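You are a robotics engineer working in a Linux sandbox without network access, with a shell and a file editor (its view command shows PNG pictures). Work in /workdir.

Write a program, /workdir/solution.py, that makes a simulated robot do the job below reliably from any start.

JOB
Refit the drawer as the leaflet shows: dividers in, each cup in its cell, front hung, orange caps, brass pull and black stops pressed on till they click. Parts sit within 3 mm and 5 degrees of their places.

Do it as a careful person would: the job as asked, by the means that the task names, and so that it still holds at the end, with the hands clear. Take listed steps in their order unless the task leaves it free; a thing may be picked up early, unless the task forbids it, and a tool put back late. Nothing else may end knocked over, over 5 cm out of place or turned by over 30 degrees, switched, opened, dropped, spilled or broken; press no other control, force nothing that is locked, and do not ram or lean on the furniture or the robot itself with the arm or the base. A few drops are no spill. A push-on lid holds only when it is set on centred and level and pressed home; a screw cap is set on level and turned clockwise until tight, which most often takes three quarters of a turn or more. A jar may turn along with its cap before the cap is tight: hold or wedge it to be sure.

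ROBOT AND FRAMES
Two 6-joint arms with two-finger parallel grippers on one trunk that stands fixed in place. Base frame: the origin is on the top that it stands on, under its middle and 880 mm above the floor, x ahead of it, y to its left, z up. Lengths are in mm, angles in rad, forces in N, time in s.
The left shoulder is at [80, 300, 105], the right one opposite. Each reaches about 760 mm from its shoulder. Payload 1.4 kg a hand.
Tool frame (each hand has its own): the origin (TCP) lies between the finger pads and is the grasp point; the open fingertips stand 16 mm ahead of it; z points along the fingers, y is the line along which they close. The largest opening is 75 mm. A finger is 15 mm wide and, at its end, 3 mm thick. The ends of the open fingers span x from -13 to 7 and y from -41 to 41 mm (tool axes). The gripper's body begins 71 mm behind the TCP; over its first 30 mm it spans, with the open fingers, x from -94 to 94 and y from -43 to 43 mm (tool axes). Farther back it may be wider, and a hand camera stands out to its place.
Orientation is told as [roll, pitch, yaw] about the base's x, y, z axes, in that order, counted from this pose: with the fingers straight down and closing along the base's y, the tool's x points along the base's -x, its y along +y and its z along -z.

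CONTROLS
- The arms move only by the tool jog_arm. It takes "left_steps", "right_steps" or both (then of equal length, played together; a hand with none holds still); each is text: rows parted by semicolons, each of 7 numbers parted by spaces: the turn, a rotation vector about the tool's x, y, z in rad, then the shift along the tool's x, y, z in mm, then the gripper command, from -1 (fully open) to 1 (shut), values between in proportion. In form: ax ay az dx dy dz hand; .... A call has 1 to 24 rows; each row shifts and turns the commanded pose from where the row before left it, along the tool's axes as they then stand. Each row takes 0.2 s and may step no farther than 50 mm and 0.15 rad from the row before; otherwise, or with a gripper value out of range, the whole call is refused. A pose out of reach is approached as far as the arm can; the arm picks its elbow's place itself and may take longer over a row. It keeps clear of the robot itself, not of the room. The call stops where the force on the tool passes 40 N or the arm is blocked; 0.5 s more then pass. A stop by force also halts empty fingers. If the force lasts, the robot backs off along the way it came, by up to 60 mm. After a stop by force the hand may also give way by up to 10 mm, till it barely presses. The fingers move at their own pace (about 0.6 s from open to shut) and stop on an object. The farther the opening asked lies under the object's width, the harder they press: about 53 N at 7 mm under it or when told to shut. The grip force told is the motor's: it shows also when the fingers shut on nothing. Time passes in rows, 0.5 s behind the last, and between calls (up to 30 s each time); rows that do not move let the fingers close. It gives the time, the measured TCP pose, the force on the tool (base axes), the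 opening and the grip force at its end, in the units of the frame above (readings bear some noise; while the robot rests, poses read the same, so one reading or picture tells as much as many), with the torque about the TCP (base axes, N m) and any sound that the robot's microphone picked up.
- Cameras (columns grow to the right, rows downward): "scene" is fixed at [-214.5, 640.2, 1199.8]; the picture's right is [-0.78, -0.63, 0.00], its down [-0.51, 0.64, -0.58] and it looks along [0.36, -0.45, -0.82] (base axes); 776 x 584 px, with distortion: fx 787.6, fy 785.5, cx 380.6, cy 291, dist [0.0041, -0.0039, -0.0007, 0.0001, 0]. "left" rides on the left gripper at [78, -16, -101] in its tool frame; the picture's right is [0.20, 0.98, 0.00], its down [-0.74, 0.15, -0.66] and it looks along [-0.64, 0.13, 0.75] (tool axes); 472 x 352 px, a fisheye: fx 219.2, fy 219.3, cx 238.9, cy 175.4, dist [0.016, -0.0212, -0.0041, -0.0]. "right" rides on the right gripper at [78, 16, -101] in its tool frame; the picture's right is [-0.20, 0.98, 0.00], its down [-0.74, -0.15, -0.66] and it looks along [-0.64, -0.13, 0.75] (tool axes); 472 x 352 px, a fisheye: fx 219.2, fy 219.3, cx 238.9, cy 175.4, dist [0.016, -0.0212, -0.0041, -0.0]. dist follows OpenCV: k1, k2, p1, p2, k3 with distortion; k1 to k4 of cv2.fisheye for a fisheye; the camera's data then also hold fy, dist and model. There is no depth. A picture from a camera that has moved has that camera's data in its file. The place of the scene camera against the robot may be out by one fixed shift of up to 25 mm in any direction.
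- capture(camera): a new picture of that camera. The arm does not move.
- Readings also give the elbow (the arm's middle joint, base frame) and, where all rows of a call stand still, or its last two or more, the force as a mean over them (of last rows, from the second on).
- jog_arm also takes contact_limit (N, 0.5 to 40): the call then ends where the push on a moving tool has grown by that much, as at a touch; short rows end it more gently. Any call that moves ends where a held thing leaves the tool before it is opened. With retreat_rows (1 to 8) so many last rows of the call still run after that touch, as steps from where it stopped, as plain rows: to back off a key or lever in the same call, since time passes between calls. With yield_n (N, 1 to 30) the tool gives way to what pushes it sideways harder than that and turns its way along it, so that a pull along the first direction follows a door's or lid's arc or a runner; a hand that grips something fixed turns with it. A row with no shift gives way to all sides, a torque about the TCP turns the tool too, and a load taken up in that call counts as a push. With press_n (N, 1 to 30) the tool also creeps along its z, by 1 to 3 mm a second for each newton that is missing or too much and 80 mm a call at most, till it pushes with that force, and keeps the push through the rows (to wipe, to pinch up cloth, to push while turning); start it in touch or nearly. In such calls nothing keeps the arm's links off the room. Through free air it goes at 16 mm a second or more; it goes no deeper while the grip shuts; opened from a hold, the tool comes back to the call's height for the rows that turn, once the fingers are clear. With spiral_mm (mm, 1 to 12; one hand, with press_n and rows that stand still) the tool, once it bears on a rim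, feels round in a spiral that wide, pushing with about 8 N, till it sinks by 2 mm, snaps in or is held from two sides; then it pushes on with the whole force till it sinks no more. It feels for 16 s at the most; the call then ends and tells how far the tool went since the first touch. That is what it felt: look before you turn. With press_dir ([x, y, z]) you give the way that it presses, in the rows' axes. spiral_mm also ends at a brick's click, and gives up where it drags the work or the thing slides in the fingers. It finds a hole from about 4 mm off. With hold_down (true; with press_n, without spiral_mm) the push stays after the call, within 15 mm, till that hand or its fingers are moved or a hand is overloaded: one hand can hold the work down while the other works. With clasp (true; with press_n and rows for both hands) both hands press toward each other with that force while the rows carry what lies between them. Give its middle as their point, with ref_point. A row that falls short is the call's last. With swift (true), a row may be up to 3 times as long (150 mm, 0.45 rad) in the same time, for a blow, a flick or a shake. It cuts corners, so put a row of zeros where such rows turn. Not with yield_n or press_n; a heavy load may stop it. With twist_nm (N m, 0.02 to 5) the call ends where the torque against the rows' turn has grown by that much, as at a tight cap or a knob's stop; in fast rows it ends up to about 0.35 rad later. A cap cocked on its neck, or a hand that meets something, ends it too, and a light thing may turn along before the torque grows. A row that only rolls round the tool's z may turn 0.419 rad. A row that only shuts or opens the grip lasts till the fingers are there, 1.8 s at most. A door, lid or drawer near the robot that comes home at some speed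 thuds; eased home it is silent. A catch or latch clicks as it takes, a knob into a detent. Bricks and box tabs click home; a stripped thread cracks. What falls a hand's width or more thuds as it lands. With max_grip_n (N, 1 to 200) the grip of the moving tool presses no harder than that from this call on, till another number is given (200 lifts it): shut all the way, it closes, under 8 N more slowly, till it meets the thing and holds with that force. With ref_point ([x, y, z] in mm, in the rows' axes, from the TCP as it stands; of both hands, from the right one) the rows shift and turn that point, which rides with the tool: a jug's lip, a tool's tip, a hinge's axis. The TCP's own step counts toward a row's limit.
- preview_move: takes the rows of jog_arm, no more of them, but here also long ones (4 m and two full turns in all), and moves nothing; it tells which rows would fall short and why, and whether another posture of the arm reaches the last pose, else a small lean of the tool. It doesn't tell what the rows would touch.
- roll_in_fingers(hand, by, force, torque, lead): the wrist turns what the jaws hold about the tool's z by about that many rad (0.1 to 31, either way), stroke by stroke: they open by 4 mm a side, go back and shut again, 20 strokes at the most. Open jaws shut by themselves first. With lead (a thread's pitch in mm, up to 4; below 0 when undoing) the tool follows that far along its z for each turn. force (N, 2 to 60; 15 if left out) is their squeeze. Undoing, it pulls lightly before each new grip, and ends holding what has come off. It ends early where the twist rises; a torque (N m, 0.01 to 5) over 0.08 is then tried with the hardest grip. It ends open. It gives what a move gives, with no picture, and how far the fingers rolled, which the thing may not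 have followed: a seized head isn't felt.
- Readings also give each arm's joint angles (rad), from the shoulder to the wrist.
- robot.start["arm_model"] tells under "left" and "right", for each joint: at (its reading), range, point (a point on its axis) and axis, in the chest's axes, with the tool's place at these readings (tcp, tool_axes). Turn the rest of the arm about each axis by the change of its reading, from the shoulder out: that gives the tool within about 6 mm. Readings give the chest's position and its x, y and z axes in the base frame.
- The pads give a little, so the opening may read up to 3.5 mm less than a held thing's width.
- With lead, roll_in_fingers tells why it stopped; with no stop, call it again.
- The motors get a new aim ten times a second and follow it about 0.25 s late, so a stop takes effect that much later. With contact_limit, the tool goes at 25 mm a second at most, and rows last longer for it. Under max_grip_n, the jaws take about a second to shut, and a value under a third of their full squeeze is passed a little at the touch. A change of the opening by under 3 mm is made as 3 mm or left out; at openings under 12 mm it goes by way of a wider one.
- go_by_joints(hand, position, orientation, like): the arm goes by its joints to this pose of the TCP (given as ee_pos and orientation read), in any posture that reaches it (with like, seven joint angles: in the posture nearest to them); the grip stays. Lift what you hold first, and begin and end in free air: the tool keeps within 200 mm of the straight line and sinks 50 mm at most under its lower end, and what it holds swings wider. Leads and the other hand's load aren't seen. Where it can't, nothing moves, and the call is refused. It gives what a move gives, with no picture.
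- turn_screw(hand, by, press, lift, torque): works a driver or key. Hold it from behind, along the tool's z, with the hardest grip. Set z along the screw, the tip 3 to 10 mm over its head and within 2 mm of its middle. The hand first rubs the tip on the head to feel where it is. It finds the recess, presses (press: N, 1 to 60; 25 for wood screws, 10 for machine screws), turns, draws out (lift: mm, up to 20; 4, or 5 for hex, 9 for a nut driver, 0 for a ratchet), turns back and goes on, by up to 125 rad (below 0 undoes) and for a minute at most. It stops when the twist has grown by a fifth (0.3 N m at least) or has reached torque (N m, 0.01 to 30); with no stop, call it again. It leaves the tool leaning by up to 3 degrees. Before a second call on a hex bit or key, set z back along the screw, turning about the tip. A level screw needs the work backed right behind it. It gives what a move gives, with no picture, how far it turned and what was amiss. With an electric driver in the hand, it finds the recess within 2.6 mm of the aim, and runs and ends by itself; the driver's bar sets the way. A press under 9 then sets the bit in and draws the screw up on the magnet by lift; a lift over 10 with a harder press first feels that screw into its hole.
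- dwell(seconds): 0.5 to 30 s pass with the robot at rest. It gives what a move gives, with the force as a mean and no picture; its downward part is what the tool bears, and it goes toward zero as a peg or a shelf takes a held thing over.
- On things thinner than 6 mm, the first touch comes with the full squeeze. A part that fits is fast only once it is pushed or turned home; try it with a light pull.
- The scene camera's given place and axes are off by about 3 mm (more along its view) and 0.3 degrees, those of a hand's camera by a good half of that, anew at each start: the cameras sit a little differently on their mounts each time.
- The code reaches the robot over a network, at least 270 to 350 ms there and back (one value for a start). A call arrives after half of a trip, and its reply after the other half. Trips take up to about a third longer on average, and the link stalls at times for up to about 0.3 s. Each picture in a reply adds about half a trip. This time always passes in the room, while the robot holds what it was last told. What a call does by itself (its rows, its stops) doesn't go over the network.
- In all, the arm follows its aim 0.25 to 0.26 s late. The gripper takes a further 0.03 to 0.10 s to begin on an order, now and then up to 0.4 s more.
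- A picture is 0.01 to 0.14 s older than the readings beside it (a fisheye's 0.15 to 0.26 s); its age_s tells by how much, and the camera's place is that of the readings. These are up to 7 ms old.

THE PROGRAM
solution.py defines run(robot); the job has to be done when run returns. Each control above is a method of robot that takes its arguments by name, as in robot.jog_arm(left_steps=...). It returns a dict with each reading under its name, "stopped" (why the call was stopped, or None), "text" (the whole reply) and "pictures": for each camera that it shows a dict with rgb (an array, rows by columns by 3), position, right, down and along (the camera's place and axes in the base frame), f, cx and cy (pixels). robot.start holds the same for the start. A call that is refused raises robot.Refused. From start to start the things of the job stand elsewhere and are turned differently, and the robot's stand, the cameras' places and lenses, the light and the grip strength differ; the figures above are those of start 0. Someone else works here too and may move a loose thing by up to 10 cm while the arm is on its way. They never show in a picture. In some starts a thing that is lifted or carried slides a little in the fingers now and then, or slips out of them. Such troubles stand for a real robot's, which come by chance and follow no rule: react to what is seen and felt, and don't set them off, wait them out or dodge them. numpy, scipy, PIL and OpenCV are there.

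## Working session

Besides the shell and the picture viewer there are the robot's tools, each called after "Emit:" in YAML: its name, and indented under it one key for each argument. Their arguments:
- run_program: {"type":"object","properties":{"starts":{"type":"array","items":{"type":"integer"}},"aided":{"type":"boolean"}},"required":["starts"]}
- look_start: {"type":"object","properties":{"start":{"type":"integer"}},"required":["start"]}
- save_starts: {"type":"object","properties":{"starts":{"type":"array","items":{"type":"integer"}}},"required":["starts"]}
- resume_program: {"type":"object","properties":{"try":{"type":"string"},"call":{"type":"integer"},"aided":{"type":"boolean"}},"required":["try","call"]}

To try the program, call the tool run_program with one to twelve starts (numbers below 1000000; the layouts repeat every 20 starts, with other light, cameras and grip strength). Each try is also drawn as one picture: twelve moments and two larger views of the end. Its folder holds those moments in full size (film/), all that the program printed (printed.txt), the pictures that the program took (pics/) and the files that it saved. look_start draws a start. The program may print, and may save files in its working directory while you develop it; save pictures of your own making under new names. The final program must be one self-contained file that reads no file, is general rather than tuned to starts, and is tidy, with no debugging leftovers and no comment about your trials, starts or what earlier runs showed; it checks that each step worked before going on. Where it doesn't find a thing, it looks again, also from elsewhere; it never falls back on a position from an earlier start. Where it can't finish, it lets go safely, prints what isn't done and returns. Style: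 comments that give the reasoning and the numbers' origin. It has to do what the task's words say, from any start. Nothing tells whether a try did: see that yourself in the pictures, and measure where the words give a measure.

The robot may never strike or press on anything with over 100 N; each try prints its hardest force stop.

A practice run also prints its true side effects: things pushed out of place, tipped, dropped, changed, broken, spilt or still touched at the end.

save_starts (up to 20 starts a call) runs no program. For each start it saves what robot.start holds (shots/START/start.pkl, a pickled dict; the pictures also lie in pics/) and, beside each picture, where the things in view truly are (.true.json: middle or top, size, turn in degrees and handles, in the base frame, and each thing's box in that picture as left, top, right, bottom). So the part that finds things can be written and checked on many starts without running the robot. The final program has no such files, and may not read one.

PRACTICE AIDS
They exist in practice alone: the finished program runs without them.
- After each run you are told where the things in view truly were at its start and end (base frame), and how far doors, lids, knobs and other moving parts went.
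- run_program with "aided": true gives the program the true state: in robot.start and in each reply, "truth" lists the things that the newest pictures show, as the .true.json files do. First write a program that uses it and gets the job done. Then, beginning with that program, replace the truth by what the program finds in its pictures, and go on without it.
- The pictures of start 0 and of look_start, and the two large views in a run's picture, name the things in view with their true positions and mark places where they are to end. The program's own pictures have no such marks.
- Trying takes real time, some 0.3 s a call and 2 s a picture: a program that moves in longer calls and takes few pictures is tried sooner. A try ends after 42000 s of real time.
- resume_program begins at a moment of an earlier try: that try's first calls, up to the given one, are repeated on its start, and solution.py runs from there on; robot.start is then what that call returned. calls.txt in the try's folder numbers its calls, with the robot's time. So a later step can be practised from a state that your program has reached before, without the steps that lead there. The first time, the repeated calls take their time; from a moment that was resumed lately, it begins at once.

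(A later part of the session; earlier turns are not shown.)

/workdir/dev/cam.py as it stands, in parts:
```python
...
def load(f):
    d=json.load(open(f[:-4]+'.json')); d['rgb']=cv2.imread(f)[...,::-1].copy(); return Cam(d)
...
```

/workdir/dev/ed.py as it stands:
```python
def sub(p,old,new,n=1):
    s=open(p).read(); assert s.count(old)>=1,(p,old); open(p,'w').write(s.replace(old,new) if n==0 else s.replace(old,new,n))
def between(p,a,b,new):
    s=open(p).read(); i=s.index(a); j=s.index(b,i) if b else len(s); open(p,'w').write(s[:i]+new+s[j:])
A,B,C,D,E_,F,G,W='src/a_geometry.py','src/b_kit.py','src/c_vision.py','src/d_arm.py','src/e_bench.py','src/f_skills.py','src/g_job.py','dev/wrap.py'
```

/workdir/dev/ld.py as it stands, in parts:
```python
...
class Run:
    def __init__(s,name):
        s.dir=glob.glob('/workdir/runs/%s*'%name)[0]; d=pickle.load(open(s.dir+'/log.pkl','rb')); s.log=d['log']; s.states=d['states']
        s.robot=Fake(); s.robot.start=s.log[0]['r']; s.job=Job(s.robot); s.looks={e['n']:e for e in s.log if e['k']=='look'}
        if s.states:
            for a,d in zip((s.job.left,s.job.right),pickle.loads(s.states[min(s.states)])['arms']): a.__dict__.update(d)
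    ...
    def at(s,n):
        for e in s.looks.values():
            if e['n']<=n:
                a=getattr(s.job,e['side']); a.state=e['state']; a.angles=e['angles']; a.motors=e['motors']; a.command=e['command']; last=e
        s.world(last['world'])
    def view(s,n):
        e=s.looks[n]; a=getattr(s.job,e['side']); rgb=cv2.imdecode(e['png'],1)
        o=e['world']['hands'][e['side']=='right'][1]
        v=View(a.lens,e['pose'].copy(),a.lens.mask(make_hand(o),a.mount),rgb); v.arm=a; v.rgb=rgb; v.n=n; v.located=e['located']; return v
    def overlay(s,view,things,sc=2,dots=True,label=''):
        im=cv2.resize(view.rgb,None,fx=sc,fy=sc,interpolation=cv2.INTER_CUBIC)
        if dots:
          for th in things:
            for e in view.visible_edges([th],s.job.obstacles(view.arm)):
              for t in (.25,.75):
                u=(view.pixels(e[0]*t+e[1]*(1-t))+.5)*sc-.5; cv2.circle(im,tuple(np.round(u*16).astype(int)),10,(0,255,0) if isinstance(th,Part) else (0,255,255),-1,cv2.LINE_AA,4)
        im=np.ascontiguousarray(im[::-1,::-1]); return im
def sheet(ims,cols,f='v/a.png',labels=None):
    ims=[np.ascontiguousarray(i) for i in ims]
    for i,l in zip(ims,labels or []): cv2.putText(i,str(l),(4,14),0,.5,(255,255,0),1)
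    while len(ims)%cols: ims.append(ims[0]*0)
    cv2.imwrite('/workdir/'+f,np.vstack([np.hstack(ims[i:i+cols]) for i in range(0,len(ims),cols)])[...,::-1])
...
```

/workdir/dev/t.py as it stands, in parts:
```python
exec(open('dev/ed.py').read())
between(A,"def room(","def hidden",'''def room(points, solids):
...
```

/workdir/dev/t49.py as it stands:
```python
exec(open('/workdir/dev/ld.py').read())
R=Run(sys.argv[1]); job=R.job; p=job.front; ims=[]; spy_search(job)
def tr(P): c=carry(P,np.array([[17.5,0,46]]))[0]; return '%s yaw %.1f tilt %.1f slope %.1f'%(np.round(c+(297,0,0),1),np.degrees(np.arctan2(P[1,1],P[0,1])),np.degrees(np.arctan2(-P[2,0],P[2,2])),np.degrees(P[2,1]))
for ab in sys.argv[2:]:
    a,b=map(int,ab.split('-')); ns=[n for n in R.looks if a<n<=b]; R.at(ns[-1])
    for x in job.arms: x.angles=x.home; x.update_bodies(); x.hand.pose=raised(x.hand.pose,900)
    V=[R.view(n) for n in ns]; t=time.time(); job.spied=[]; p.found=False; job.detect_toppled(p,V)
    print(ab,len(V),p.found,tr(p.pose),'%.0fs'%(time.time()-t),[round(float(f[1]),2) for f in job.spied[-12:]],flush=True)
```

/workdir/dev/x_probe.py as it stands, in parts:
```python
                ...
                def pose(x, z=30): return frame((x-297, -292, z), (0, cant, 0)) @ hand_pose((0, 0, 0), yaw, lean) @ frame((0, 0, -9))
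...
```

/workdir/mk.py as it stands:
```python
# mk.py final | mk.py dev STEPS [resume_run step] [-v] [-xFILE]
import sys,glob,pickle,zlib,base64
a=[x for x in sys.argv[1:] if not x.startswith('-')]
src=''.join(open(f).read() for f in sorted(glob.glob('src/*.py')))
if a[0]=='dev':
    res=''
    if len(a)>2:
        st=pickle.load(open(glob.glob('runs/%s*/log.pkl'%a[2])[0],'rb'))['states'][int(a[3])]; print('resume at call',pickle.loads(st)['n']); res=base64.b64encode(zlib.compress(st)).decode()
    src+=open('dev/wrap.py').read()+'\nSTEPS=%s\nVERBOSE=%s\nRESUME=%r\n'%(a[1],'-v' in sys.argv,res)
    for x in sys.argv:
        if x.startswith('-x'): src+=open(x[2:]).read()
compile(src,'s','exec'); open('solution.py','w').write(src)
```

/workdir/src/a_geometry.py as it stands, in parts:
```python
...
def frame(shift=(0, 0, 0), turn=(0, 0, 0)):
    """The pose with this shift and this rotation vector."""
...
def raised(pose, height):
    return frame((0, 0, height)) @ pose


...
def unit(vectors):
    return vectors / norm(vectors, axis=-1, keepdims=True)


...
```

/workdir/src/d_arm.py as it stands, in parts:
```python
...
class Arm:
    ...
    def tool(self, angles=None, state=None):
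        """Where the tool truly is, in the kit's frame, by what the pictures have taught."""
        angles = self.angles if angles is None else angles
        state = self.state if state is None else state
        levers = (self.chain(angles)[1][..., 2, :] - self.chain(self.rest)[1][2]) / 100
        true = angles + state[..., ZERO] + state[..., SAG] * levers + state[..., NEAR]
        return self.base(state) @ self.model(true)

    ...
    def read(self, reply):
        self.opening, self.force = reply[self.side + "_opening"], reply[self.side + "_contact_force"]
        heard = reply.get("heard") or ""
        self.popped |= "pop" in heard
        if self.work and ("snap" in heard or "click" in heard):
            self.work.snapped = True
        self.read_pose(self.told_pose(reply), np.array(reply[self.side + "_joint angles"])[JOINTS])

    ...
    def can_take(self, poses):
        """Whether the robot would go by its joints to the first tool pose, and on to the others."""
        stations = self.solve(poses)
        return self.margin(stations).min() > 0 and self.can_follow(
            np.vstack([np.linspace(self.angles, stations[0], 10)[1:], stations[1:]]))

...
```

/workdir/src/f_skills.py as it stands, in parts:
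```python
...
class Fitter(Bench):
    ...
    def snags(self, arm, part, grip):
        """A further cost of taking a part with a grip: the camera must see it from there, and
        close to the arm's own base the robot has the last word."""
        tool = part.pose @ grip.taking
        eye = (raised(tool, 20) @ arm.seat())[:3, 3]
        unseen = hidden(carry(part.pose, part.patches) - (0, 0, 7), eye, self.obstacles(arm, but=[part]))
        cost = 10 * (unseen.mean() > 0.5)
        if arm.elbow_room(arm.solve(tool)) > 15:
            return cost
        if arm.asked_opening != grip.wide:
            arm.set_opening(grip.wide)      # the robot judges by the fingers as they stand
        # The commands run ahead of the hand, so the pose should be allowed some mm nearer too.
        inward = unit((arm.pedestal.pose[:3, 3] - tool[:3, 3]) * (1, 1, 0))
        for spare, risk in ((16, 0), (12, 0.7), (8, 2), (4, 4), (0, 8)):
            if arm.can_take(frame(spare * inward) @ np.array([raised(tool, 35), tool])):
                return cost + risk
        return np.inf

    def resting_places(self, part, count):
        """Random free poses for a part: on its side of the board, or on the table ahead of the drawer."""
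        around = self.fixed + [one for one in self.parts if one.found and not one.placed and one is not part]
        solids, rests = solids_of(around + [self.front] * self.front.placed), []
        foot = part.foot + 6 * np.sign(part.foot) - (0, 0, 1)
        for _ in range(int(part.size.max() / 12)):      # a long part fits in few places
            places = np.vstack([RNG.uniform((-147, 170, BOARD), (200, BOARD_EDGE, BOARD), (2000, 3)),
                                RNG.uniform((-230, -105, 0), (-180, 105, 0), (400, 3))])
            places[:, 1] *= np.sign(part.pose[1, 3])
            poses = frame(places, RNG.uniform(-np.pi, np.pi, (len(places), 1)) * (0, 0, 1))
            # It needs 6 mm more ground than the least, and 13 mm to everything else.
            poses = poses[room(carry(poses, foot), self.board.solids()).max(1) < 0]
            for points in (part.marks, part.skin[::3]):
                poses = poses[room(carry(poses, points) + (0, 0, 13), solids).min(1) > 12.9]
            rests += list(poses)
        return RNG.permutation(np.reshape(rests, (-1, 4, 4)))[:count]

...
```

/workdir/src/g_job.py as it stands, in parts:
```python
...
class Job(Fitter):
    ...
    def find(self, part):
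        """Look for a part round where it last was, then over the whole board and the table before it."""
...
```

```bash
cd /workdir; cat src/d_arm.py
```

```text
# ---------------------------------------------------------------- arms

JOINTS = [0, 1, 3, 4, 5, 6]     # the readings' third angle is always zero
ROW_TIME = 0.2

# Per joint, from the shoulder out.
STIFFNESS = np.array([85, 85, 85, 10, 10, 10]) * 1e3        # N mm per rad of command error
FRICTION = np.array([6, 17, 15, 12, 11, 10]) * 1e-3         # rad of command error before it moves
PLAY = np.array([2.9, 0.8, 0.5, 1.7, 1.7, 2.3]) * 1e-3      # rad that the link trails the motor
DELAY = np.array([0.08, 0.08, 0.08, 0.2, 0.2, 0.2])         # s that it trails a moving command
RUN_UP = np.array([14, 0, 0, 0, -24, 24]) * 1e-3            # rad, for joints that a descent leaves still

# What the pictures teach about an arm, and how far each figure may be out at first: the base's
# shift and turn against the kit, the joints' zeros, their sag per 100 mm of the hand's lever,
# the camera's seat, and an error of each joint that holds only near the present posture.
ZERO, SAG, SEAT, NEAR = (slice(i, i + 6) for i in range(6, 30, 6))
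DOUBT = np.array([30, 30, 8, 0.02, 0.02, 0.08] + [0.01, 0.02, 0.02, 0.045, 0.045, 0.045]
                 + [1e-4, 0.004, 0.004, 0.015, 0.015, 0.005] + [1.5, 1.5, 2, 0.003, 0.003, 0.003]
                 + [0.0015, 0.0015, 0.0015, 0.0025, 0.0025, 0.0025])
VIEW_NOISE = spread_of([0.15] * 3, [0.001] * 3)     # what the edge model itself is out by


class Arm:
    """One arm. Its angles are the motors' readings, less the play."""

    def __init__(self, robot, side):
        self.robot, self.side, self.sign = robot, side, 1 if side == "left" else -1
        start, model = robot.start, robot.start["arm_model"][side]
        chest = np.array(start["chest position"])
        self.rest = np.array(model["at"])[JOINTS]
        self.limits = np.array(model["range"])[JOINTS].T
        self.points = np.array(model["point"])[JOINTS] + chest
        self.axes = unit(np.array(model["axis"])[JOINTS])
        self.screws = np.zeros((6, 4, 4))
        self.screws[:, :3, :3] = np.cross(np.eye(3), self.axes[:, None])
        self.screws[:, :3, 3] = np.cross(self.points, self.axes)
        self.rest_tool = frame(model["tcp"] + chest, turn_of(np.array(model["tool_axes"]).T))
        self.lens = Lens(start["pictures"][side])
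        self.mount = inv(self.told_pose(start)) @ camera_pose(start["pictures"][side])
        self.state, self.spread = np.zeros(30), np.diag(DOUBT ** 2)
        self.state[0] = -300        # first guess: the drawer is amid the space that both hands reach
        self.motors, self.play = np.array(start[side + "_joint angles"])[JOINTS], np.zeros(6)
        # Per joint, how far the command must lead: a part for either way, and one that changes
        # sign with the way. Their spread is in units of one move's scatter.
        self.leads = np.stack([np.zeros(6), FRICTION + PLAY], 1)
        self.lead_spread = np.tile(np.diag([2.0, 0.7]), (6, 1, 1))
        self.tie, self.ties, self.settled = self.mount, 0, False
        self.popped = False                 # a push fit was heard to come loose
        self.work = self.load = None        # the part that it last touched, and the one that it holds
        self.in_hand = self.grip = self.hand_opening = None
        self.forearm = Thing("forearm")
        self.forearm.block((-40, 300), (-45, 45), (-45, 70), spacing=60)
        self.pedestal = Thing("pedestal")
        self.pedestal.block((-50, 50), (-50, 50), (0, 150), spacing=60)
        x, y, _ = -self.points[0]           # the robot's mast, between the two pedestals
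        self.pedestal.block((x - 60, x + 50), (y - 50, y + 50), (0, 600), spacing=60)
        self.read(start)
        self.command, self.synced, self.asked_opening = self.motors, False, self.opening
        self.seen_at = self.home = self.angles

    # -- kinematics

    def chain(self, angles):
        """The model's tool pose and Jacobian in the robot's frame, and the joints' places."""
        change = (angles - self.rest)[..., None, None]
        steps = (np.eye(4) + np.sin(change) * self.screws
                 + (1 - np.cos(change)) * (self.screws @ self.screws))
        links = [steps[..., 0, :, :]]
        for joint in range(1, 6):
            links.append(links[-1] @ steps[..., joint, :, :])
        tool, links = links[-1] @ self.rest_tool, np.stack(links, -3)
        axes = (links[..., :3, :3] @ self.axes[..., None])[..., 0]
        places = carry(links, self.points[:, None])[..., 0, :]
        slopes = np.concatenate([np.cross(axes, tool[..., None, :3, 3] - places), axes], -1)
        return tool, np.swapaxes(slopes, -1, -2), places

    def model(self, angles):
        return self.chain(angles)[0]

    def tool(self, angles=None, state=None):
        """Where the tool truly is, in the kit's frame, by what the pictures have taught."""
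        angles = self.angles if angles is None else angles
        state = self.state if state is None else state
        levers = (self.chain(angles)[1][..., 2, :] - self.chain(self.rest)[1][2]) / 100
        true = angles + state[..., ZERO] + state[..., SAG] * levers + state[..., NEAR]
        return self.base(state) @ self.model(true)

    @staticmethod
    def base(state):
        return frame(turn=state[..., 3:6]) @ frame(state[..., :3])

    def seat(self, state=None):
        seat = (self.state if state is None else state)[..., SEAT]
        return self.mount @ frame(seat[..., :3], seat[..., 3:])

    def camera(self, state=None):
        return self.tool(state=state) @ self.seat(state)

    def slopes(self, angles):
        """The Jacobian in the kit's axes."""
        return np.kron(np.eye(2), self.base(self.state)[:3, :3]) @ self.chain(angles + self.state[ZERO])[1]

    def solve(self, pose, guess=None):
        """Angles that put the tool at pose; not a number where there are none."""
        if guess is None:
            # Turn the resting posture toward the pose, and its last joint to the pose's yaw.
            local = inv(self.base(self.state)) @ pose
            offset = carry(local, np.array([[-44.0, 0, -180]]))[..., 0, :] - self.points[0]
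            bearing = np.arctan2(offset[..., 1], offset[..., 0])
            yaw = np.arctan2(-local[..., 0, 1], local[..., 1, 1])
            guess = np.broadcast_to(self.rest, bearing.shape + (6,)).copy()
            guess[..., 0] = bearing * self.axes[0, 2]
            guess[..., 5] = yaw - bearing
        angles = np.broadcast_to(guess, pose.shape[:-2] + (6,)).copy()
        for _ in range(16):
            error = gap(self.tool(angles), pose)[..., None]
            step = np.linalg.solve(self.slopes(angles) + 1e-9 * np.eye(6), error)[..., 0]
            size = np.abs(step).max(-1, keepdims=True)
            angles += step * np.minimum(1, 0.4 / (size + 1e-12))
            if size.max() < 2e-5:
                break
        angles[..., 5] = (angles[..., 5] + np.pi) % (2 * np.pi) - np.pi
        return np.where(size < 1e-3, angles, np.nan)

    def margin(self, angles):
        """How far the nearest joint is from its limit; -1 where there are no angles."""
        free = np.minimum(angles - self.limits[0], self.limits[1] - angles).min(-1)
        return np.nan_to_num(free, nan=-1.0)

    def elbow_room(self, angles):
        """Roughly, the mm that hand, camera and load have to spare from the own base and upper arm."""
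        tool, _, places = self.chain(angles)
        points, radii = np.array([(0, 0, -100), self.mount[:3, 3]]), [115, 70]
        if self.load:
            ends = carry(self.in_hand, self.load.skin[::10])
            points, radii = np.vstack([points, ends]), radii + [60] * len(ends)
        points, spare = carry(tool, points), []
        for low, high in ((places[..., 0, :] * (1, 1, 0), places[..., 1, :]),
                          (places[..., 1, :], places[..., 2, :])):
            bone, offset = (high - low)[..., None, :], points - low[..., None, :]
            share = ((offset * bone).sum(-1) / (bone ** 2).sum(-1)).clip(0, 1)
            spare.append((norm(offset - share[..., None] * bone, axis=-1) - radii).min(-1))
        return np.minimum(*spare)

    # -- learning from pictures

    def camera_slopes(self):
        return gap(self.camera(), self.camera(self.state + 1e-5 * np.eye(30))).T / 1e-5

    def camera_spread(self):
        """Let the near errors fade with the way gone, and tell how unsure the camera's pose is."""
        keep = np.ones(30)
        keep[NEAR] = np.exp(-norm(self.angles - self.seen_at) / 0.6 - 0.03)
        self.state, self.seen_at = self.state * keep, self.angles
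        self.spread = self.spread * np.outer(keep, keep) + np.diag(DOUBT ** 2 * (1 - keep ** 2))
        slopes = self.camera_slopes()
        return slopes @ self.spread @ slopes.T + VIEW_NOISE

    def learn(self, camera, information):
        """A Kalman step, given the camera's likeliest pose after a picture."""
        before = self.state
        for _ in range(3):
            slopes = self.camera_slopes()
            spread = slopes @ self.spread @ slopes.T + VIEW_NOISE
            gain = self.spread @ slopes.T @ inv(spread)
            self.state = before + gain @ (gap(self.camera(), camera) + slopes @ (self.state - before))
        self.spread = self.spread - gain @ (spread - inv(inv(spread) + information)) @ gain.T
        self.update_bodies()

    def learn_seat(self):
        """The pads hold a part in their middle. Where it seems to be off, the camera's seat is."""
        slopes = np.zeros(30)
        slopes[SEAT][:3] = self.mount[1, :3]
        pull = self.spread @ slopes
        gain = pull / (slopes @ pull + 0.6 ** 2)        # one picture tells it to about 0.6 mm
        self.state = self.state - gain * (self.in_hand @ self.grip.pose)[1, 3]
        self.spread = self.spread - np.outer(gain, pull)
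        self.in_hand = inv(self.tool()) @ self.load.pose
        self.update_bodies()

    # -- readings

    def told_pose(self, reply):
        turn = Rotation.from_euler("xyz", reply[self.side + "_orientation"]).as_rotvec()
        return frame(reply[self.side + "_ee_pos"], turn) @ DOWN

    def read(self, reply):
        self.opening, self.force = reply[self.side + "_opening"], reply[self.side + "_contact_force"]
        heard = reply.get("heard") or ""
        self.popped |= "pop" in heard
        if self.work and ("snap" in heard or "click" in heard):
            self.work.snapped = True
        self.read_pose(self.told_pose(reply), np.array(reply[self.side + "_joint angles"])[JOINTS])

    def read_pose(self, told, motors):
        """Take the motors' angles from the told pose, which is steadier than their own readings."""
        for _ in range(3):
            tool, slopes, _ = self.chain(motors)
            motors = motors + np.linalg.solve(slopes, gap(tool, told))
        self.play = np.clip(self.play + motors - self.motors, -PLAY, PLAY)
        self.motors, self.angles = motors, motors - self.play
        self.update_bodies()

    def update_bodies(self):
        opening = round(self.opening)
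        if opening != self.hand_opening:
            self.hand_opening, self.hand = opening, self.shape(opening)
            self.mask = self.lens.mask(make_hand(opening), self.mount)
        self.hand.pose = self.tool()
        elbow, wrist = carry(self.base(self.state), self.chain(self.angles)[2][2:4])
        x, y, z = wrist - elbow
        self.forearm.pose = upright(*elbow, np.arctan2(y, x)) @ frame(turn=(0, -np.arctan2(z, np.hypot(x, y)), 0))
        self.pedestal.pose = self.base(self.state) @ frame(self.points[0] * (1, 1, 0))
        if self.load:
            self.load.pose = self.hand.pose @ self.in_hand

    def bodies(self):
        return [self.hand, self.forearm, self.pedestal]

    def skin(self):
        """Points on the hand and its load, in the tool's frame."""
        return np.vstack([self.hand.skin, carry(self.in_hand, self.load.skin)]) if self.load else self.hand.skin

    def shape(self, opening):
        """The gripper with its camera, a 20 mm cube on a stick."""
        hand = make_hand(opening)
        x, y, z = self.mount[:3, 3]
        hand.block((x - 13, x + 15), (y - 13, y + 13), (z + 9, z - 19), spacing=30)
        return hand

    def snap(self):
        """A picture. Its camera's place is the newest reading, by way of their mean tie at rest."""
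        picture = self.robot.capture(camera=self.side)["pictures"][self.side]
        camera = camera_pose(picture)
        if self.settled:
            self.ties += 1
            step = gap(self.tie, inv(self.model(self.motors)) @ camera) / self.ties
            self.tie = motion(step, self.tie[:3, 3]) @ self.tie
        self.read_pose(camera @ inv(self.tie), self.motors)
        self.settled = False
        return picture["rgb"]

    # -- moving

    def rows(self, commands):
        poses = self.model(np.vstack([self.command, commands]))
        steps = inv(poses[:-1]) @ poses[1:]
        grip = np.full((len(steps), 1), np.clip(1 - self.asked_opening / 37.5, -1, 1))
        table = np.hstack([turn_of(steps[:, :3, :3]), steps[:, :3, 3], grip])
        return {self.side + "_steps": "; ".join(" ".join("%.5f" % v for v in row) for row in table)}

    def can_follow(self, path, other=None, other_path=()):
        """Ask the robot, which knows best where it would meet itself. The other arm moves after."""
        path = path[::-1][::len(path) // 20 + 1][::-1]      # it takes 24 rows at most
        rows = self.rows(np.vstack([path] + [path[-1]] * len(other_path)))
        if len(other_path):
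            rows.update(other.rows(np.vstack([other.command] * len(path) + [other_path])))
        try:
            return "fall short" not in self.robot.preview_move(**rows)["text"]
        except self.robot.Refused:
            return False

    def can_take(self, poses):
        """Whether the robot would go by its joints to the first tool pose, and on to the others."""
        stations = self.solve(poses)
        return self.margin(stations).min() > 0 and self.can_follow(
            np.vstack([np.linspace(self.angles, stations[0], 10)[1:], stations[1:]]))

    def send(self, commands, **options):
        """Command these motor angles, one set a row."""
        ends = np.vstack([self.command, np.clip(commands, *(self.limits + [[0.002], [-0.002]]))])
        steps = gap(self.model(ends[:-1]), self.model(ends[1:]))
        rows = np.maximum(norm(steps[:, :3], axis=1) / 46, norm(steps[:, 3:], axis=1) / 0.14)
        commands = np.vstack([np.linspace(a, b, int(n) + 2)[1:]         # a row's limits: 50, 0.15
                              for a, b, n in zip(ends, ends[1:], rows)])
        for first in range(0, len(commands), 24):
            chunk = commands[first:first + 24]
            try:
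                reply = self.robot.jog_arm(**self.rows(chunk), **options)
            except self.robot.Refused as refusal:
                raise Setback("a move was refused: %s" % refusal)
            self.command, self.settled = chunk[-1], False
            self.read(reply)
            if reply["stopped"] or "short" in reply["text"]:
                self.command, self.synced = self.motors, False
                raise Setback("the %s arm stopped: %s" % (self.side, reply["stopped"] or "no reach"))

    def sync(self):
        """In free air: set the command outright, since rows only tell changes of it."""
        pose = self.model(self.motors)
        turn = Rotation.from_matrix((pose @ DOWN)[:3, :3]).as_euler("xyz")
        try:
            reply = self.robot.go_by_joints(hand=self.side, position=pose[:3, 3].tolist(),
                                            orientation=turn.tolist(),
                                            like=np.insert(self.motors, 2, 0).tolist())
        except self.robot.Refused:
            return
        self.command, self.synced = self.motors, True
        self.read(reply)

    def bearing(self, angles, force):
        """The command's lead that makes the soft joints push with force (N, kit's axes)."""
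        return (np.swapaxes(self.slopes(angles)[..., :3, :], -1, -2) @ force[..., None])[..., 0] / STIFFNESS

    def follow(self, path, speed, settle=3, push=0.0, free=True):
        """Move along a path of angles, commanding ahead of friction and weight.

        speed (mm/s) and push (N, downward) hold for the whole path or for each of its points.
        The error left by a move through free air teaches how far ahead to command next time.
        """
        path = np.vstack([self.angles, path])
        # The way of the farthest point of the hand or of a divider, about 200 mm out.
        steps = gap(self.model(path[:-1]), self.model(path[1:]))
        ways = np.maximum(norm(steps[:, :3], axis=1), np.abs(np.diff(path, axis=0)).max(1) * 250)
        times = np.r_[0, np.cumsum(ways / speed + 1e-6)]
        # An even pace with soft ends; these last longer for a fast move.
        even = np.ones(int(np.ceil(times[-1] / ROW_TIME)))
        eased = np.r_[0, np.cumsum(np.convolve(even, np.ones(2 + 2 * (np.min(speed) > 50))))]
        eased *= times[-1] / eased[-1]
        aims = np.stack([np.interp(eased, times, column) for column in path.T], 1)
        pushes = np.interp(eased, times[1:], np.broadcast_to(push, len(ways))) - self.weight()
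        pace = np.vstack([aims[2:] - aims[:-2], np.zeros(6)]) / (2 * ROW_TIME)
        senses, sense, anchor, turned = [], np.zeros(6), aims[0].copy(), aims[0].copy()
        for aim in np.vstack([aims[2:], aims[-1]]):
            moving = (np.abs(aim - anchor) > 2e-3) | ((aim - anchor) * sense > 0)
            turned = np.where(moving & (np.sign(aim - anchor) != sense), anchor, turned)
            sense, anchor = np.where(moving, np.sign(aim - anchor), sense), np.where(moving, aim, anchor)
            senses.append(sense)
        commands = (aims[1:] + self.leads[:, 0] + np.array(senses) * self.leads[:, 1] + DELAY * pace
                    + self.bearing(aims[1:], pushes[1:, None] * (0, 0, -1)))
        self.send(np.vstack([commands] + [commands[-1]] * settle))
        # The readings miss a turn back within the call, which takes up the play anew.
        sense = np.where(np.abs(aims[-1] - turned) > 8e-3, sense, 0)
        self.play = np.where(sense != 0, sense * PLAY, self.play)
        self.read_pose(self.model(self.motors), self.motors)
        self.lead_spread[:, 0, 0] += (norm(path[-1] - path[0]) / 0.8) ** 2 + 0.06
        self.settled = settle >= 3
        # Lag and friction leave the hand about 10 mm off at most.
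        if free and norm(gap(self.model(aims[-1]), self.model(self.angles))[:3]) > 20:
            self.relax()
            self.synced = False
            raise Setback("the %s arm is held up" % self.side)
        if free and self.settled:
            basis = np.stack([np.abs(sense), sense], 1)
            pull = (self.lead_spread @ basis[..., None])[..., 0]
            gain = pull / ((pull * basis).sum(1, keepdims=True) + 1)
            self.leads += gain * np.clip(aims[-1] - self.angles, -0.025, 0.025)[:, None]
            self.lead_spread -= gain[:, :, None] * pull[:, None]

    def holds(self, part):
        """Whether the fingers stand as far apart as with this part between them."""
        return max(self.grip.width - part.give, 1) < self.opening < self.grip.width + 2

    def weight(self):
        return self.load.weight if self.load else 0.0

    def reach(self, poses):
        """The angles, near the present ones, for these tool poses."""
        path = self.solve(np.array(poses), self.angles)
        if self.margin(path).min() < 0:
            raise Setback("the %s arm cannot reach" % self.side)
        return path

    def slide(self, pose, speed, **options):
        """Go straight to a tool pose."""
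        self.follow(self.reach(straight(self.tool(), pose)), speed, **options)

    def approach(self, poses, speed=9, free=True):
        """Come down on the first tool pose, and go on through the others at speed.

        Small corrections are lost in the friction. So each joint takes a run-up, always from
        the same side, and trails its command as it did the time before.
        """
        onward = [pose for a, b in zip(poses, poses[1:]) for pose in straight(a, b)]
        path = self.reach([raised(poses[0], 8), poses[0]] + onward)
        path[0] += RUN_UP
        self.follow(path, np.r_[30, 16, [speed] * len(onward)], free=free)

    def lift(self, height):
        """Go straight up by height, slowly at first; where the arm ends, stop short of it."""
        heights = np.linspace(0, height, int(height / 8) + 2)[1:]
        path = self.solve(np.array([raised(self.tool(), h) for h in heights]), self.angles)
        usable = np.logical_and.accumulate(self.margin(path) > 0)
        if usable.any():
            self.follow(path[usable], np.where(heights < 22, 25, 70)[usable])

    def relax(self):
        """Put each command in the middle of its joint's friction, so that nothing presses."""
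        slack = self.angles + self.leads[:, 0] + self.bearing(self.angles, np.array([0, 0, self.weight()]))
        count = int(np.abs(slack - self.command).max() / 0.04) + 1
        self.send(np.linspace(self.command, slack, count + 1)[1:])

    def set_opening(self, opening, **options):
        self.asked_opening = opening
        self.send(np.array([self.command] * 3), **options)
```

```bash
cd /workdir; export OMP_NUM_THREADS=1; (python3 dev/t49.py 045_start144 529-541 582-594 > /tmp/a.txt 2>&1 &); cat > /tmp/g.py <<'E'
import pickle,sys
for run,a,b in (('152',1394,1403),('154',1420,1427),('155',621,629),('157',494,499),('146',1508,1515),('149',1744,1750)):
    L=pickle.load(open('/workdir/runs/046_start%s/log.pkl'%run,'rb'))['log']
    print('=====',run)
    for e in L:
        if e.get('n',0)>=a and e.get('n',0)<=b and 'r' in e and e['k']!='look':
            t=e['r'].get('text','')
            i=t.find('short')
            print(e['n'],e['k'], t[:260].replace('\n',' | ') if i>=0 or 'stopped' in t else '')
E
python3 /tmp/g.py; for s in 152:1399 154:1424 155:625 157:497 146:1513 149:1748; do echo == $s; grep -B7 "^\[${s#*:} .*SETBACK" runs/046_start${s%:*}/out.txt | cut -c1-190; done
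```

```text
===== 152
1394 jog_arm 
1395 preview_move 
1396 jog_arm 
1397 jog_arm 
1398 capture 
1399 jog_arm 
1400 jog_arm 
1401 jog_arm 
1402 preview_move 
1403 go_by_joints 
===== 154
1420 jog_arm 
1421 jog_arm 
1422 jog_arm 
1423 preview_move 
1424 jog_arm 
1425 jog_arm 
1426 preview_move 
1427 preview_move 
===== 155
621 jog_arm 
622 jog_arm 
623 jog_arm 
624 preview_move 
625 jog_arm 
626 jog_arm 
627 jog_arm 
628 preview_move 
629 preview_move 
===== 157
494 jog_arm 
495 preview_move 
496 preview_move 
497 jog_arm 
498 jog_arm 
499 preview_move 
===== 146
1508 jog_arm 
1509 jog_arm 
1510 jog_arm 
1511 jog_arm 
1512 jog_arm 
1513 jog_arm 
1514 jog_arm 
1515 capture 
===== 149
1744 jog_arm 
1745 jog_arm 
1746 jog_arm 
1747 jog_arm 
1748 jog_arm 
1749 jog_arm 
1750 capture 
== 152:1399
[1393 1489s] grip right brass pull pick [ 186.5 -293.1   38.9] [ 0.  -8.6 90.2] w 40.4 place [169.2  -1.3 120.9] [ 0.  -8.6 90. ] final
[1393 1489s] PICK brass pull
[1394 1736s]  opening r 60.4 -> 59.8
[1395 1736s]  route r to [ 186.5 -293.1   73.6] [ 0.  -8.6 90.2] ok
[1398 1745s]  look r [0.43] 1 innov [ 0.79 -0.03  0.2  -2.56 -5.83 -1.87]
[1398 1745s]  search brass pull 1 fit 0.50 moved [ 0.14  0.23 -0.04 -0.21 -0.08 -9.88] at [ 182.6 -291.5   22. ] [-0.   0.  -0.4]
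[1399 1748s]     <jog_arm> None right hand out of reach, approached as far as the arm can: row 2 (row 2: the arm would meet the robot's body; short by 6.0 mm and 0.017 rad)
[1399 1748s] SETBACK the right arm stopped: no reach
== 154:1424
[1415 1938s]  route r to [ 192.6 -212.8   63.8] [  0.   0. -90.] ok
[1418 1946s]  look r [0.45] 1 innov [ 0.46 -0.38 -0.08 -1.    0.81  0.26]
[1418 1946s]  search black stop 1 fit 0.56 moved [ 0.01 -0.3  -0.37 -2.55  2.28 -0.77] at [ 192.6 -213.    15.6] [-0.1  0.1 -0. ]
[1421 1953s]  opening r 0 -> 14.1
[1422 1956s] SET_DOWN
[1423 1956s]  route r to [68.3 97.3 55.7] [ -0.    0.  122.2] ok
[1424 1963s]     <jog_arm> None right hand out of reach, approached as far as the arm can: row 4 (row 4: the arm would meet the robot's body; short by 4.0 mm and 0.017 rad)
[1424 1963s] SETBACK the right arm stopped: no reach
== 155:625
[619 1226s]  look r [0.44] 1 innov [-0.6   0.08  0.71  3.99  2.99 -0.51]
[619 1226s]  search orange cap 1 fit 0.42 moved [-0.47 -0.11  0.13 -1.36  3.82 -0.52] at [ 249.5 -213.1   16.2] [-0.1  0.2 -0. ]
[622 1233s]  opening r 0 -> 14.6
[623 1236s] SET_DOWN
[623 1236s]  headroom 0 -> 100
[624 1236s]  route r to [ 99.1 -87.4 158.5] [ 0.  -0.2 84.3] ok
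[625 1244s]     <jog_arm> None right hand out of reach, approached as far as the arm can: row 12 (row 12: the arm would meet the robot's body; short by 3.0 mm and 0.035 rad)
[625 1244s] SETBACK the right arm stopped: no reach
== 157:497
[489 1016s] INSERT
[490 1016s]  route r to [154.    0.1 136.5] [-0.  0. 90.] ok
[493 1033s]  look r [0.6] 1 innov [ 0.2   0.96 -0.42  0.41 -0.77  0.02]
[493 1033s]  measure front 1 fit 0.54 moved [-0.29  0.56 -0.08 12.35  3.83  0.02] at [155.7   1.7  60.1] [1.1 0.4 0.1]
[494 1035s]  opening l 0 -> 0.0
[495 1035s]  route l to [313.5 -34.1 145. ] [ 0.  15.6 63.4] ok
[497 1045s]     <jog_arm> None left hand out of reach, approached as far as the arm can: row 17 (row 17: the arm would meet the other arm; short by 3.0 mm and 0.0 rad)
[497 1045s] SETBACK the left arm stopped: no reach
== 146:1513
[1507 1868s]  follow r push 22 err [ 1  4 -1  6  1  0] xyz [-1.2 -0.3 -1.2 -5.2  7.4  1.3] z 114.3 Fz 17
[1508 1870s]  follow r push 26 err [ 1 -1  8  2  1  0] xyz [-2.2 -0.9 -1.7 -5.4  7.8  1.3] z 113.8 Fz 20
[1509 1873s]  follow r push 30 err [ 1  9 -1 10  1  0] xyz [-2.  -0.8 -3.  -9.2 14.9  1.3] z 112.5 Fz 24
[1510 1875s]  follow r push 34 err [1 7 9 5 1 0] xyz [ -3.   -1.3  -4.9 -11.1  18.3   1.3] z 110.6 Fz 28
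[1511 1878s]  follow r push 38 err [ 1 15  8  5  1  0] xyz [ -2.7  -1.2  -7.6 -14.3  24.3   1.2] z 108.0 Fz 28
[1512 1881s]  follow r push 42 err [ 1 18  8  5  1  0] xyz [ -2.6  -1.2  -8.6 -15.6  26.6   1.2] z 107.0 Fz 32
[1513 1883s]     <jog_arm> stopped in row 4 (right hand): the arm was blocked (hand on something outside); the commanded pose is now the measured one heard: snap | stopped in row 4 (right ha
[1513 1883s] SETBACK the right arm stopped: stopped in row 4 (right hand): the arm was blocked (hand on something outside); the commanded pose is now the measured one
== 149:1748
[1742 2252s]  follow l push 26 err [-1  6  8  3  1  1] xyz [-1.9  1.6 -4.2  8.6 14.4  1.9] z 111.3 Fz 15
[1743 2255s]  follow l push 30 err [-1  8  8  3  1  1] xyz [-1.8  1.6 -4.8  9.3 15.9  1.9] z 110.7 Fz 19
[1744 2258s]  follow l push 34 err [-1 11  9  3  1  1] xyz [-2.   1.7 -6.  11.  19.   1.9] z 109.5 Fz 23
[1745 2261s]  follow l push 38 err [-1 16 16  2  1  1] xyz [ -3.5   2.5 -10.   17.   30.4   2. ] z 105.6 Fz 26
[1746 2265s]  follow l push 42 err [-1 21 18  1  1  1] xyz [ -3.6   2.5 -11.9  19.3  34.8   2. ] z 103.7 Fz 28
[1747 2270s]  follow l push 46 err [-1 22 18  1  1  1] xyz [ -3.7   2.5 -12.2  19.8  35.8   1.9] z 103.3 Fz 32
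[1748 2271s]     <jog_arm> stopped in row 4 (left hand): the arm was blocked (hand on something outside); the commanded pose is now the measured one heard: snap | stopped in row 4 (left hand
[1748 2271s] SETBACK the left arm stopped: stopped in row 4 (left hand): the arm was blocked (hand on something outside); the commanded pose is now the measured one
```

```bash
cd /workdir; cat /tmp/a.txt; cat > /tmp/g.py <<'E'
import pickle,sys,re
for run in ('152','150','155'):
    L=pickle.load(open('/workdir/runs/046_start%s/log.pkl'%run,'rb'))['log']
    s=''
    for e in L:
        if e['k']=='preview_move': s+='x' if 'fall short' in e['r'].get('text','') else 'o'
        elif e['k'] in('jog_arm','capture'): s+=' '
    print(run,[w for w in s.split() if len(w)>25])
for e in L:
    if e['k']=='preview_move' and 'fall short' in e['r']['text'] and e['n']>900: print(e['r']['text'][:700]); break
E
python3 /tmp/g.py; grep -h "grip .* brass pull" runs/046_start1*/out.txt | cut -c1-170
```

```text
Traceback (most recent call last):
  File "/workdir/dev/t49.py", line 2, in <module>
    R=Run(sys.argv[1]); job=R.job; p=job.front; ims=[]; spy_search(job)
  File "<string>", line 13, in __init__
  File "<string>", line 2053, in __init__
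  File "<string>", line 1187, in __init__
  File "<string>", line 795, in __init__
KeyError: 'left'
152 ['ooooooooooooooooooooooooooooooooooooo', 'oooooooooooooooooooooooooo', 'oooooooooooooooooooooooooooooooooooooooooooooooooooooooooooooooooooooooooooooooooooooooooooooooooooooooooooooooooooooooooooooooooooooo', 'ooooooooooooooooooooooooooooooooooooooooooooooooooooooooooooooooooooooooooooooooooooooooooooooooooooooooooooooooooooooooooooooooooooooooooooooooooooooooooooooooooooooooooooooooooooooooooooooooooooooooooooooooooooooooooooooooooooooooooooooooooooooooooooooooooooooooooooooooooooooooooooooooooooooooooooooooooooooooooooooooooooooooooooooooooooooooooooooooooooooooooooooooooooooooooooooooooooooooooooooooooooooooooooooooooooooooooooooooooooooooooooooooooooooooooooooooooooooooooooooooooooooooooooooooooooooooooooooooooooooooooooooooooooooooo', 'ooooooooooooooooooooooooooooooooooooooooooooooooooooooooooooooooooooooooooooooooooooooooooooooooooooooooooooooooooooooooooooooooooooooooooooooooooooooo', 'ooooooooooooooooooooooooooooooooooooooooooooooooooooooooooooooooooooooooooooooooooooooooooooooooooooooooooooooooooooooooooooooooooooooooooooooooooooooooooooooooooooooooooooooooooooooooooooooooooooooooooooooooooooooooooooooooooooooooooooooooooooooooooooooooooooooooooooooooooooooooooooooooooooooooooooooooooooooooooooooooooooooooooooooooooooooooooooooooooooooooooooooooooooooooooooooooooooooooooooooooooooooooooooooooooooooooooooooooooooooooooooooooooooooooooooooooooooooooooooooooooooooooooooooooooooooooooooooooooooooooooooooooooooooooooooooooooooooooooooooooooooooooooooooooo', 'oooooooooooooooooooooooooooooooooooooooooooooo']
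150 ['oooooooooooooooooooooooooooooooooooooo', 'oooooooooooooooooooooooooooooooooooooooooooooooooooooooooooooooooooooooooooooooooooooooooooooooooooooooooooooooooooooooooooooooooo', 'oooooooooooooooooooooooooooooooooooooooooooooooooooooooooooooooooooooooooooooooooooooooooooooooooooooooooooooooooooooooooooooooooooooooooooooooooooooooooooooooooooooooooooooooooooooooooooooooooooooooooooooooooooooooooooooooooooooooooooooooooooooooooooooooooooooooooooooooooooooooooooooooooooooooooooooooooooooooooooooooooooooooooooooooooooooooooooooooooooooooooooooooooooooooooooooooooooooooooooooooooooooooooooooooooooooooooooooooooooooooooooooooooooooooooooooooooooo', 'oooooooooooooooooooooooooooooooooo']
155 ['ooooooooooooooooooooooooooooooooooooooo', 'ooooooooooooooooooooooooooooooooooooooooooooooooooooooooooooooooooooooooooooooooooooooooooooooooooooooooooooooooooooooooooooooooooooooooo', 'ooooooooooooooooooooooooooooooooooooooooooooooooooooooooooooooooooooooooooooooooooooooooooooooooooooooooooooooooooooooooooooooooooooooooooooooooooooooooooooooooooooooooooooooooooooooooooooooooooooooooooooooooooooooooooooooooooooooooooooooooooooooooooooooooooooooooooooooooooooooooooooooooooooooooooooooooooooooooooooooooooooooooooooooooooooooooooooooooooooooooooooooooooooooooooooooooooooooooooooooooooooooooooooooooooooooooooooooooooooooooooooooooooooooooooooooooooooooooooooooooooooooooooooooooooooooooooooooooooooooooooooooooooooooooooooooooooooooooo', 'ooooooooooooooooooooooooooooooooooooooo', 'ooooooooooooooooooooooooooooooooooooo']
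[1349 1425s] grip right brass pull pick [ 186.7 -293.4   38.9] [ 0.  -8.6 90.3] w 40.4 place [169.2  -1.3 120.9] [ 0.  -8.6 90. ] final
[1471 1494s] grip right brass pull pick [ 182.1 -298.6   39.1] [ -0.    5.7 -90.1] w 40.4 place [ 334.7 -281.    33. ] [  0.    5.7 -87.7] RELAY
[1492 1774s] grip right brass pull pick [ 335.8 -274.7   32.7] [ -0.1   0.  -88.6] w 40.4 place [ 331.5 -327.4   33. ] [  0.   -0.  -94.3] RELAY
[1513 1831s] grip right brass pull pick [ 331.7 -329.6   32.9] [ 0.  -8.6 85.7] w 40.4 place [169.2  -1.3 120.9] [ 0.  -8.6 90. ] final
[1490 1522s] grip right brass pull pick [ 186.6 -293.4   38.9] [ 0.  -8.6 90. ] w 40.4 place [169.2  -1.3 120.9] [ 0.  -8.6 90. ] final
[1348 1463s] grip right brass pull pick [ 186.7 -293.4   39. ] [ 0.  -8.6 90.3] w 40.4 place [169.2  -1.3 120.9] [ 0.  -8.6 90. ] final
[1275 1419s] grip right brass pull pick [ 186.3 -293.3   38.8] [ 0.  -8.6 90.2] w 40.4 place [169.2  -1.3 120.9] [ 0.  -8.6 90. ] final
[1393 1489s] grip right brass pull pick [ 186.5 -293.1   38.9] [ 0.  -8.6 90.2] w 40.4 place [169.2  -1.3 120.9] [ 0.  -8.6 90. ] final
[2133 1824s] grip right brass pull pick [ 182.5 -312.8   39. ] [ -0.    4.4 -90.4] w 40.4 place [ 309.7 -435.5   33. ] [  0.    4.4 -88.2] RELAY
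[2154 2127s] grip right brass pull pick [ 309.  -412.5   32.9] [ 0.  -0.  91.6] w 40.4 place [169.2  -0.  121. ] [ 0. -0. 90.] final
[1427 1510s] grip right brass pull pick [ 186.3 -293.4   39.1] [ 0.  -8.6 90.3] w 40.4 place [169.2  -1.3 120.9] [ 0.  -8.6 90. ] final
[1263 1499s] grip right brass pull pick [ 186.5 -293.4   39. ] [ 0.  -8.6 90.2] w 40.4 place [169.2  -1.3 120.9] [ 0.  -8.6 90. ] final
[1397 1440s] grip right brass pull pick [ 186.6 -293.3   39. ] [ 0.1 -8.6 90.8] w 40.4 place [169.2  -1.3 120.9] [ 0.  -8.6 90. ] final
[1397 1425s] grip right brass pull pick [ 186.7 -293.5   38.9] [ 0.  -8.6 90.2] w 40.4 place [169.2  -1.3 120.9] [ 0.  -8.6 90. ] final
[1417 1465s] grip right brass pull pick [ 187.  -293.2   39.2] [-0.  -8.6 90.1] w 40.4 place [169.2  -1.3 120.9] [ 0.  -8.6 90. ] finalTraceback (most recent call last):
  File "/tmp/g.py", line 10, in <module>
    if e['k']=='preview_move' and 'fall short' in e['r']['text'] and e['n']>900: print(e['r']['text'][:700]); break
                                                  ~~~~~~^^^^^^^^
KeyError: 'text'
```

```bash
cd /workdir; export OMP_NUM_THREADS=1; cat > /tmp/e.py <<'E'
exec(open('dev/ed.py').read())
between(F,'''        inward = unit((arm.pedestal.pose[:3, 3] - tool[:3, 3]) * (1, 1, 0))
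''','    def resting_places','''        inward = unit((arm.pedestal.pose[:3, 3] - tool[:3, 3]) * (1, 1, 0))
        stations = np.array([raised(tool, 35), tool])
        if not arm.can_take(stations):
            return np.inf
        for spare, risk in ((16, 0), (12, 0.7), (8, 2), (4, 4)):
            if arm.can_take(frame(spare * inward) @ stations):
                return cost + risk
        return cost + 8

''')
sub('dev/ld.py',"s.robot.start=s.log[0]['r'];","s.robot.start=s.log[0]['r'] if 'left' in s.log[0]['r'].get('pictures',{}) and 'right' in s.log[0]['r']['pictures'] else pickle.load(open(sorted(glob.glob('/workdir/runs/*_'+s.dir.split('_')[-1]))[0]+'/log.pkl','rb'))['log'][0]['r'];")
E
python3 /tmp/e.py; (python3 dev/t49.py 045_start144 529-541 > /tmp/a.txt 2>&1 &); python3 dev/t49.py 045_start144 582-594; sleep 5; cat /tmp/a.txt; cat dev/x_lostfront.py dev/x_sync.py; sed -n 518,526p runs/046_start147/calls.txt | cut -c1-160
```

```text
582-594 3 True [ 345.9 -376.4   41.8] yaw 80.7 tilt -91.0 slope 0.2 74s [0.4, 0.68, 0.68, 0.57, 0.4, 0.69, 0.68, 0.57, 0.4, 0.69, 0.68, 0.57]
529-541 3 True [ 321.6 -369.3   39.7] yaw 149.3 tilt 67.1 slope 1.5 71s [0.62, 0.32, 0.36, 0.64, 0.64, 0.36, 0.32, 0.62, 0.64, 0.36, 0.32, 0.62]

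_ls2 = load_state
def load_state(job, st):
    _ls2(job, st)
    job.front.found = job.front.known = False; job.front.fell = True
    job.front.pose = upright(15, -385, 60, 0.5)
ATTEMPTS = 3

_ls = load_state
def load_state(job, st):
    _ls(job, st)
    for a in job.arms:
        a.command, a.synced, a.asked_opening = a.motors, False, a.opening
        a.sync()
_si = Spy.__init__
def _init(s, robot):
    _si(s, robot)
    s.start = dict(robot.start); s.start['pictures'] = dict(s.start.get('pictures') or {})
    for c in ('left', 'right'):
        if c not in s.start['pictures']: s.start['pictures'][c] = robot.capture(camera=c)['pictures'][c]
    print(sorted(s.start)[:3], 'arm_model' in s.start)
Spy.__init__ = _init
_steps = Job.steps
def _st(job):
    g = _steps(job)
    for i in range(17):
        keep = [p.placed for p in job.parts]
        if i < min(STEPS):
            for p in job.parts: p.placed = False
        s = next(g)
        for p, k in zip(job.parts, keep): p.placed = k
        yield s
Job.steps = _st
518 1062.4 s jog_arm
519 1069.1 s preview_move
520 1071.6 s jog_arm
521 1074.4 s jog_arm
522 1074.8 s preview_move
523 1075.8 s go_by_joints
524 1079.7 s jog_arm
525 1081.2 s jog_arm
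526 1082.4 s preview_move
```

```bash
cd /workdir; python3 mk.py dev '(11,)' 046_start147 11 -xdev/x_sync.py -xdev/x_lostfront.py
```

```text
resume at call 482
```

Emit:
resume_program:
  try: "046_start147"
  call: 524
  aided: true

```text
start 147: the program ran to its end; ended at 1172 s after 31 calls; force stops 0; side effects: dr front is still touched; picture: runs/047_start147/film.png
truly, at the start (base frame, mm): long divider middle [330.0, 408.0, 34.0], turned 0.0 degrees; long divider middle [330.0, 371.0, 34.0], turned 0.0 degrees; short divider middle [285.0, 334.0, 34.0], turned 0.0 degrees; short divider middle [285.0, 297.0, 34.0], turned 0.0 degrees; short divider middle [285.0, 260.0, 34.0], turned 0.0 degrees; short divider middle [285.0, 223.0, 34.0], turned 0.0 degrees; sage drawer front panel middle [340.0, -393.0, 62.0], turned 0.0 degrees; red insert cup middle [315.0, -309.0, 42.0], turned -90.0 degrees; blue insert cup middle [315.0, -227.0, 42.0], turned -90.0 degrees; yellow insert cup middle [407.0, -244.0, 42.0], turned -90.0 degrees; white insert cup middle [407.0, -326.0, 42.0], turned -90.0 degrees; brass edge pull middle [183.0, -292.0, 30.0], turned -90.0 degrees; locking cap middle [250.0, -213.0, 24.0], turned -90.0 degrees; rubber stop middle [250.0, -306.0, 23.0], turned -90.0 degrees; locking cap middle [250.0, -259.0, 24.0], turned -90.0 degrees; rubber stop middle [198.0, -200.0, 23.0], turned -45.0 degrees
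truly, at the end (base frame, mm): long divider middle [263.0, 0.0, 48.0], turned -90.0 degrees; long divider middle [331.0, 0.0, 48.0], turned -90.0 degrees; short divider middle [296.0, 90.0, 48.0], turned 0.0 degrees; short divider middle [296.0, 30.0, 48.0], turned 0.0 degrees; short divider middle [297.0, -30.0, 48.0], turned 0.0 degrees; short divider middle [296.0, -90.0, 48.0], turned 0.0 degrees; sage drawer front panel middle [362.0, -353.0, 21.0], turned -88.0 degrees; red insert cup middle [296.0, 60.0, 56.0], turned -90.0 degrees; blue insert cup middle [365.0, -1.0, 56.0], turned -90.0 degrees; yellow insert cup middle [295.0, -61.0, 56.0], turned -90.0 degrees; white insert cup middle [228.0, -1.0, 56.0], turned -90.0 degrees; brass edge pull middle [183.0, -292.0, 30.0], turned -90.0 degrees; locking cap middle [250.0, -213.0, 24.0], turned -90.0 degrees; rubber stop middle [250.0, -306.0, 23.0], turned -90.0 degrees; locking cap middle [250.0, -259.0, 24.0], turned -90.0 degrees; rubber stop middle [198.0, -200.0, 23.0], turned -45.0 degrees
['arm_model', 'chest axes', 'chest position'] True
Setback: the right arm finds no clear way.
Setback: the right arm finds no clear way.
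Setback: the fingers missed the front.
step 11 <run_path>.Setback: one step failed 3 times
```

```bash
cd /workdir; cut -c1-220 runs/047_start147/out.txt | head -60; cat > /tmp/v147.py <<'E'
exec(open('/workdir/dev/ld.py').read())
R=Run('047_start147')
ns=[n for n in R.looks if n>537]
print(ns)
ims=[]
for n in ns:
    R.at(n); ims.append(R.overlay(R.view(n),[R.job.front],2))
sheet(ims,2,labels=ns)
E
python3 /tmp/v147.py
```

```text
[484 1083s] === STEP 11 real 5
[484 1083s] FIND front
[485 1084s]  opening r 0 -> 0.0
[486 1084s]  route r to [ 286.9 -257.4  147.9] [ 0.  -8.  14.8] ok
[488 1088s]  look r [0.47] 1 innov [ 0.24 -0.26 -0.09  3.54 -0.41 -2.65]
[489 1088s]  route r to [ 313.5 -259.   151.4] [ 0.  -9.4  2.2] ok
[491 1092s]  look r [0.45] 1 innov [ 0.52  0.08  0.13  2.64 -3.25 -0.58]
[492 1092s]  route r to [ 280.8 -266.4  152.6] [ -0.  -13.3  -2.3] ok
[494 1095s]  look r [0.45] 1 innov [ 0.15 -0.21  0.16  2.42 -1.24 -1.08]
[495 1095s]  route r to [ 300.6 -297.2  161.3] [ 0.6 -5.9 -0.5] ok
[496 1098s]   DETECT front None
[496 1098s]  DETECT toppled True [ 319.4 -322.7   43.8] [86.7 79.5 82.7]
[497 1098s] grip right front pick [ 412.4 -330.7   52.6] [10.6  6.2 -2.7] w 48 place [ 381.1 -370.8  109.5] [ -0.  -83.1 -53. ] RELAY
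[497 1098s] PICK front
[498 1131s]  opening r 68 -> 68.2
[499 1131s]  route r to [ 412.4 -330.7  122.4] [10.6  6.2 -2.7] NONE
[499 1131s] SETBACK the right arm finds no clear way
[500 1131s] grip right front pick [ 412.4 -330.7   52.6] [10.6  6.2 -2.7] w 48 place [ 381.4 -379.1  109.5] [  0.  -83.1 -56. ] RELAY
[500 1131s] PICK front
[501 1143s]  opening r 68 -> 68.2
[502 1143s]  route r to [ 412.4 -330.7  122.4] [10.6  6.2 -2.7] NONE
[502 1143s] SETBACK the right arm finds no clear way
[503 1143s] grip right front pick [ 411.6 -330.6   52.6] [10.5  0.6 -3.8] w 48 place [ 412.9 -369.   108.7] [  0.  -88.8 -52.8] RELAY
[503 1143s] PICK front
[504 1156s]  opening r 68 -> 68.2
[505 1156s]  route r to [ 411.6 -330.6  122.4] [10.5  0.6 -3.8] ok
[508 1162s]  look r [0.23, 0.22, 0.26] 7 innov [-1.11  0.33 -0.78 -4.29 12.26  8.24]
[508 1162s]  search front 1 fit 0.47 moved [-3.93 -0.28  0.82 -0.51 -1.9   8.92] at [ 315.4 -323.    44.6] [86.1 79.5 82.6]
[511 1172s]  opening r 0 -> 3.1
[511 1172s] SETBACK the fingers missed the front
[511 1172s] Traceback (most recent call last):
  File "solution.py", line 2262, in run
    states[i] = pickle.dumps(save_state(job)); say('=== STEP', i, 'real %.0f' % (time.time() - t0)); job.persist(*step)
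                                                                                                     ~~~~~~~~~~~^^^^^^^
  File "solution.py", line 2034, in persist
    raise Setback("one step failed %d times" % ATTEMPTS)
<run_path>.Setback: one step failed 3 times

[511 1172s] END real 230
[]Traceback (most recent call last):
  File "/tmp/v147.py", line 8, in <module>
    sheet(ims,2,labels=ns)
    ~~~~~^^^^^^^^^^^^^^^^^
  File "<string>", line 42, in sheet
    return _nx.concatenate(arrs, 0, dtype=dtype, casting=casting)
           ~~~~~~~~~~~~~~~^^^^^^^^^^^^^^^^^^^^^^^^^^^^^^^^^^^^^^^
ValueError: need at least one array to concatenate
```

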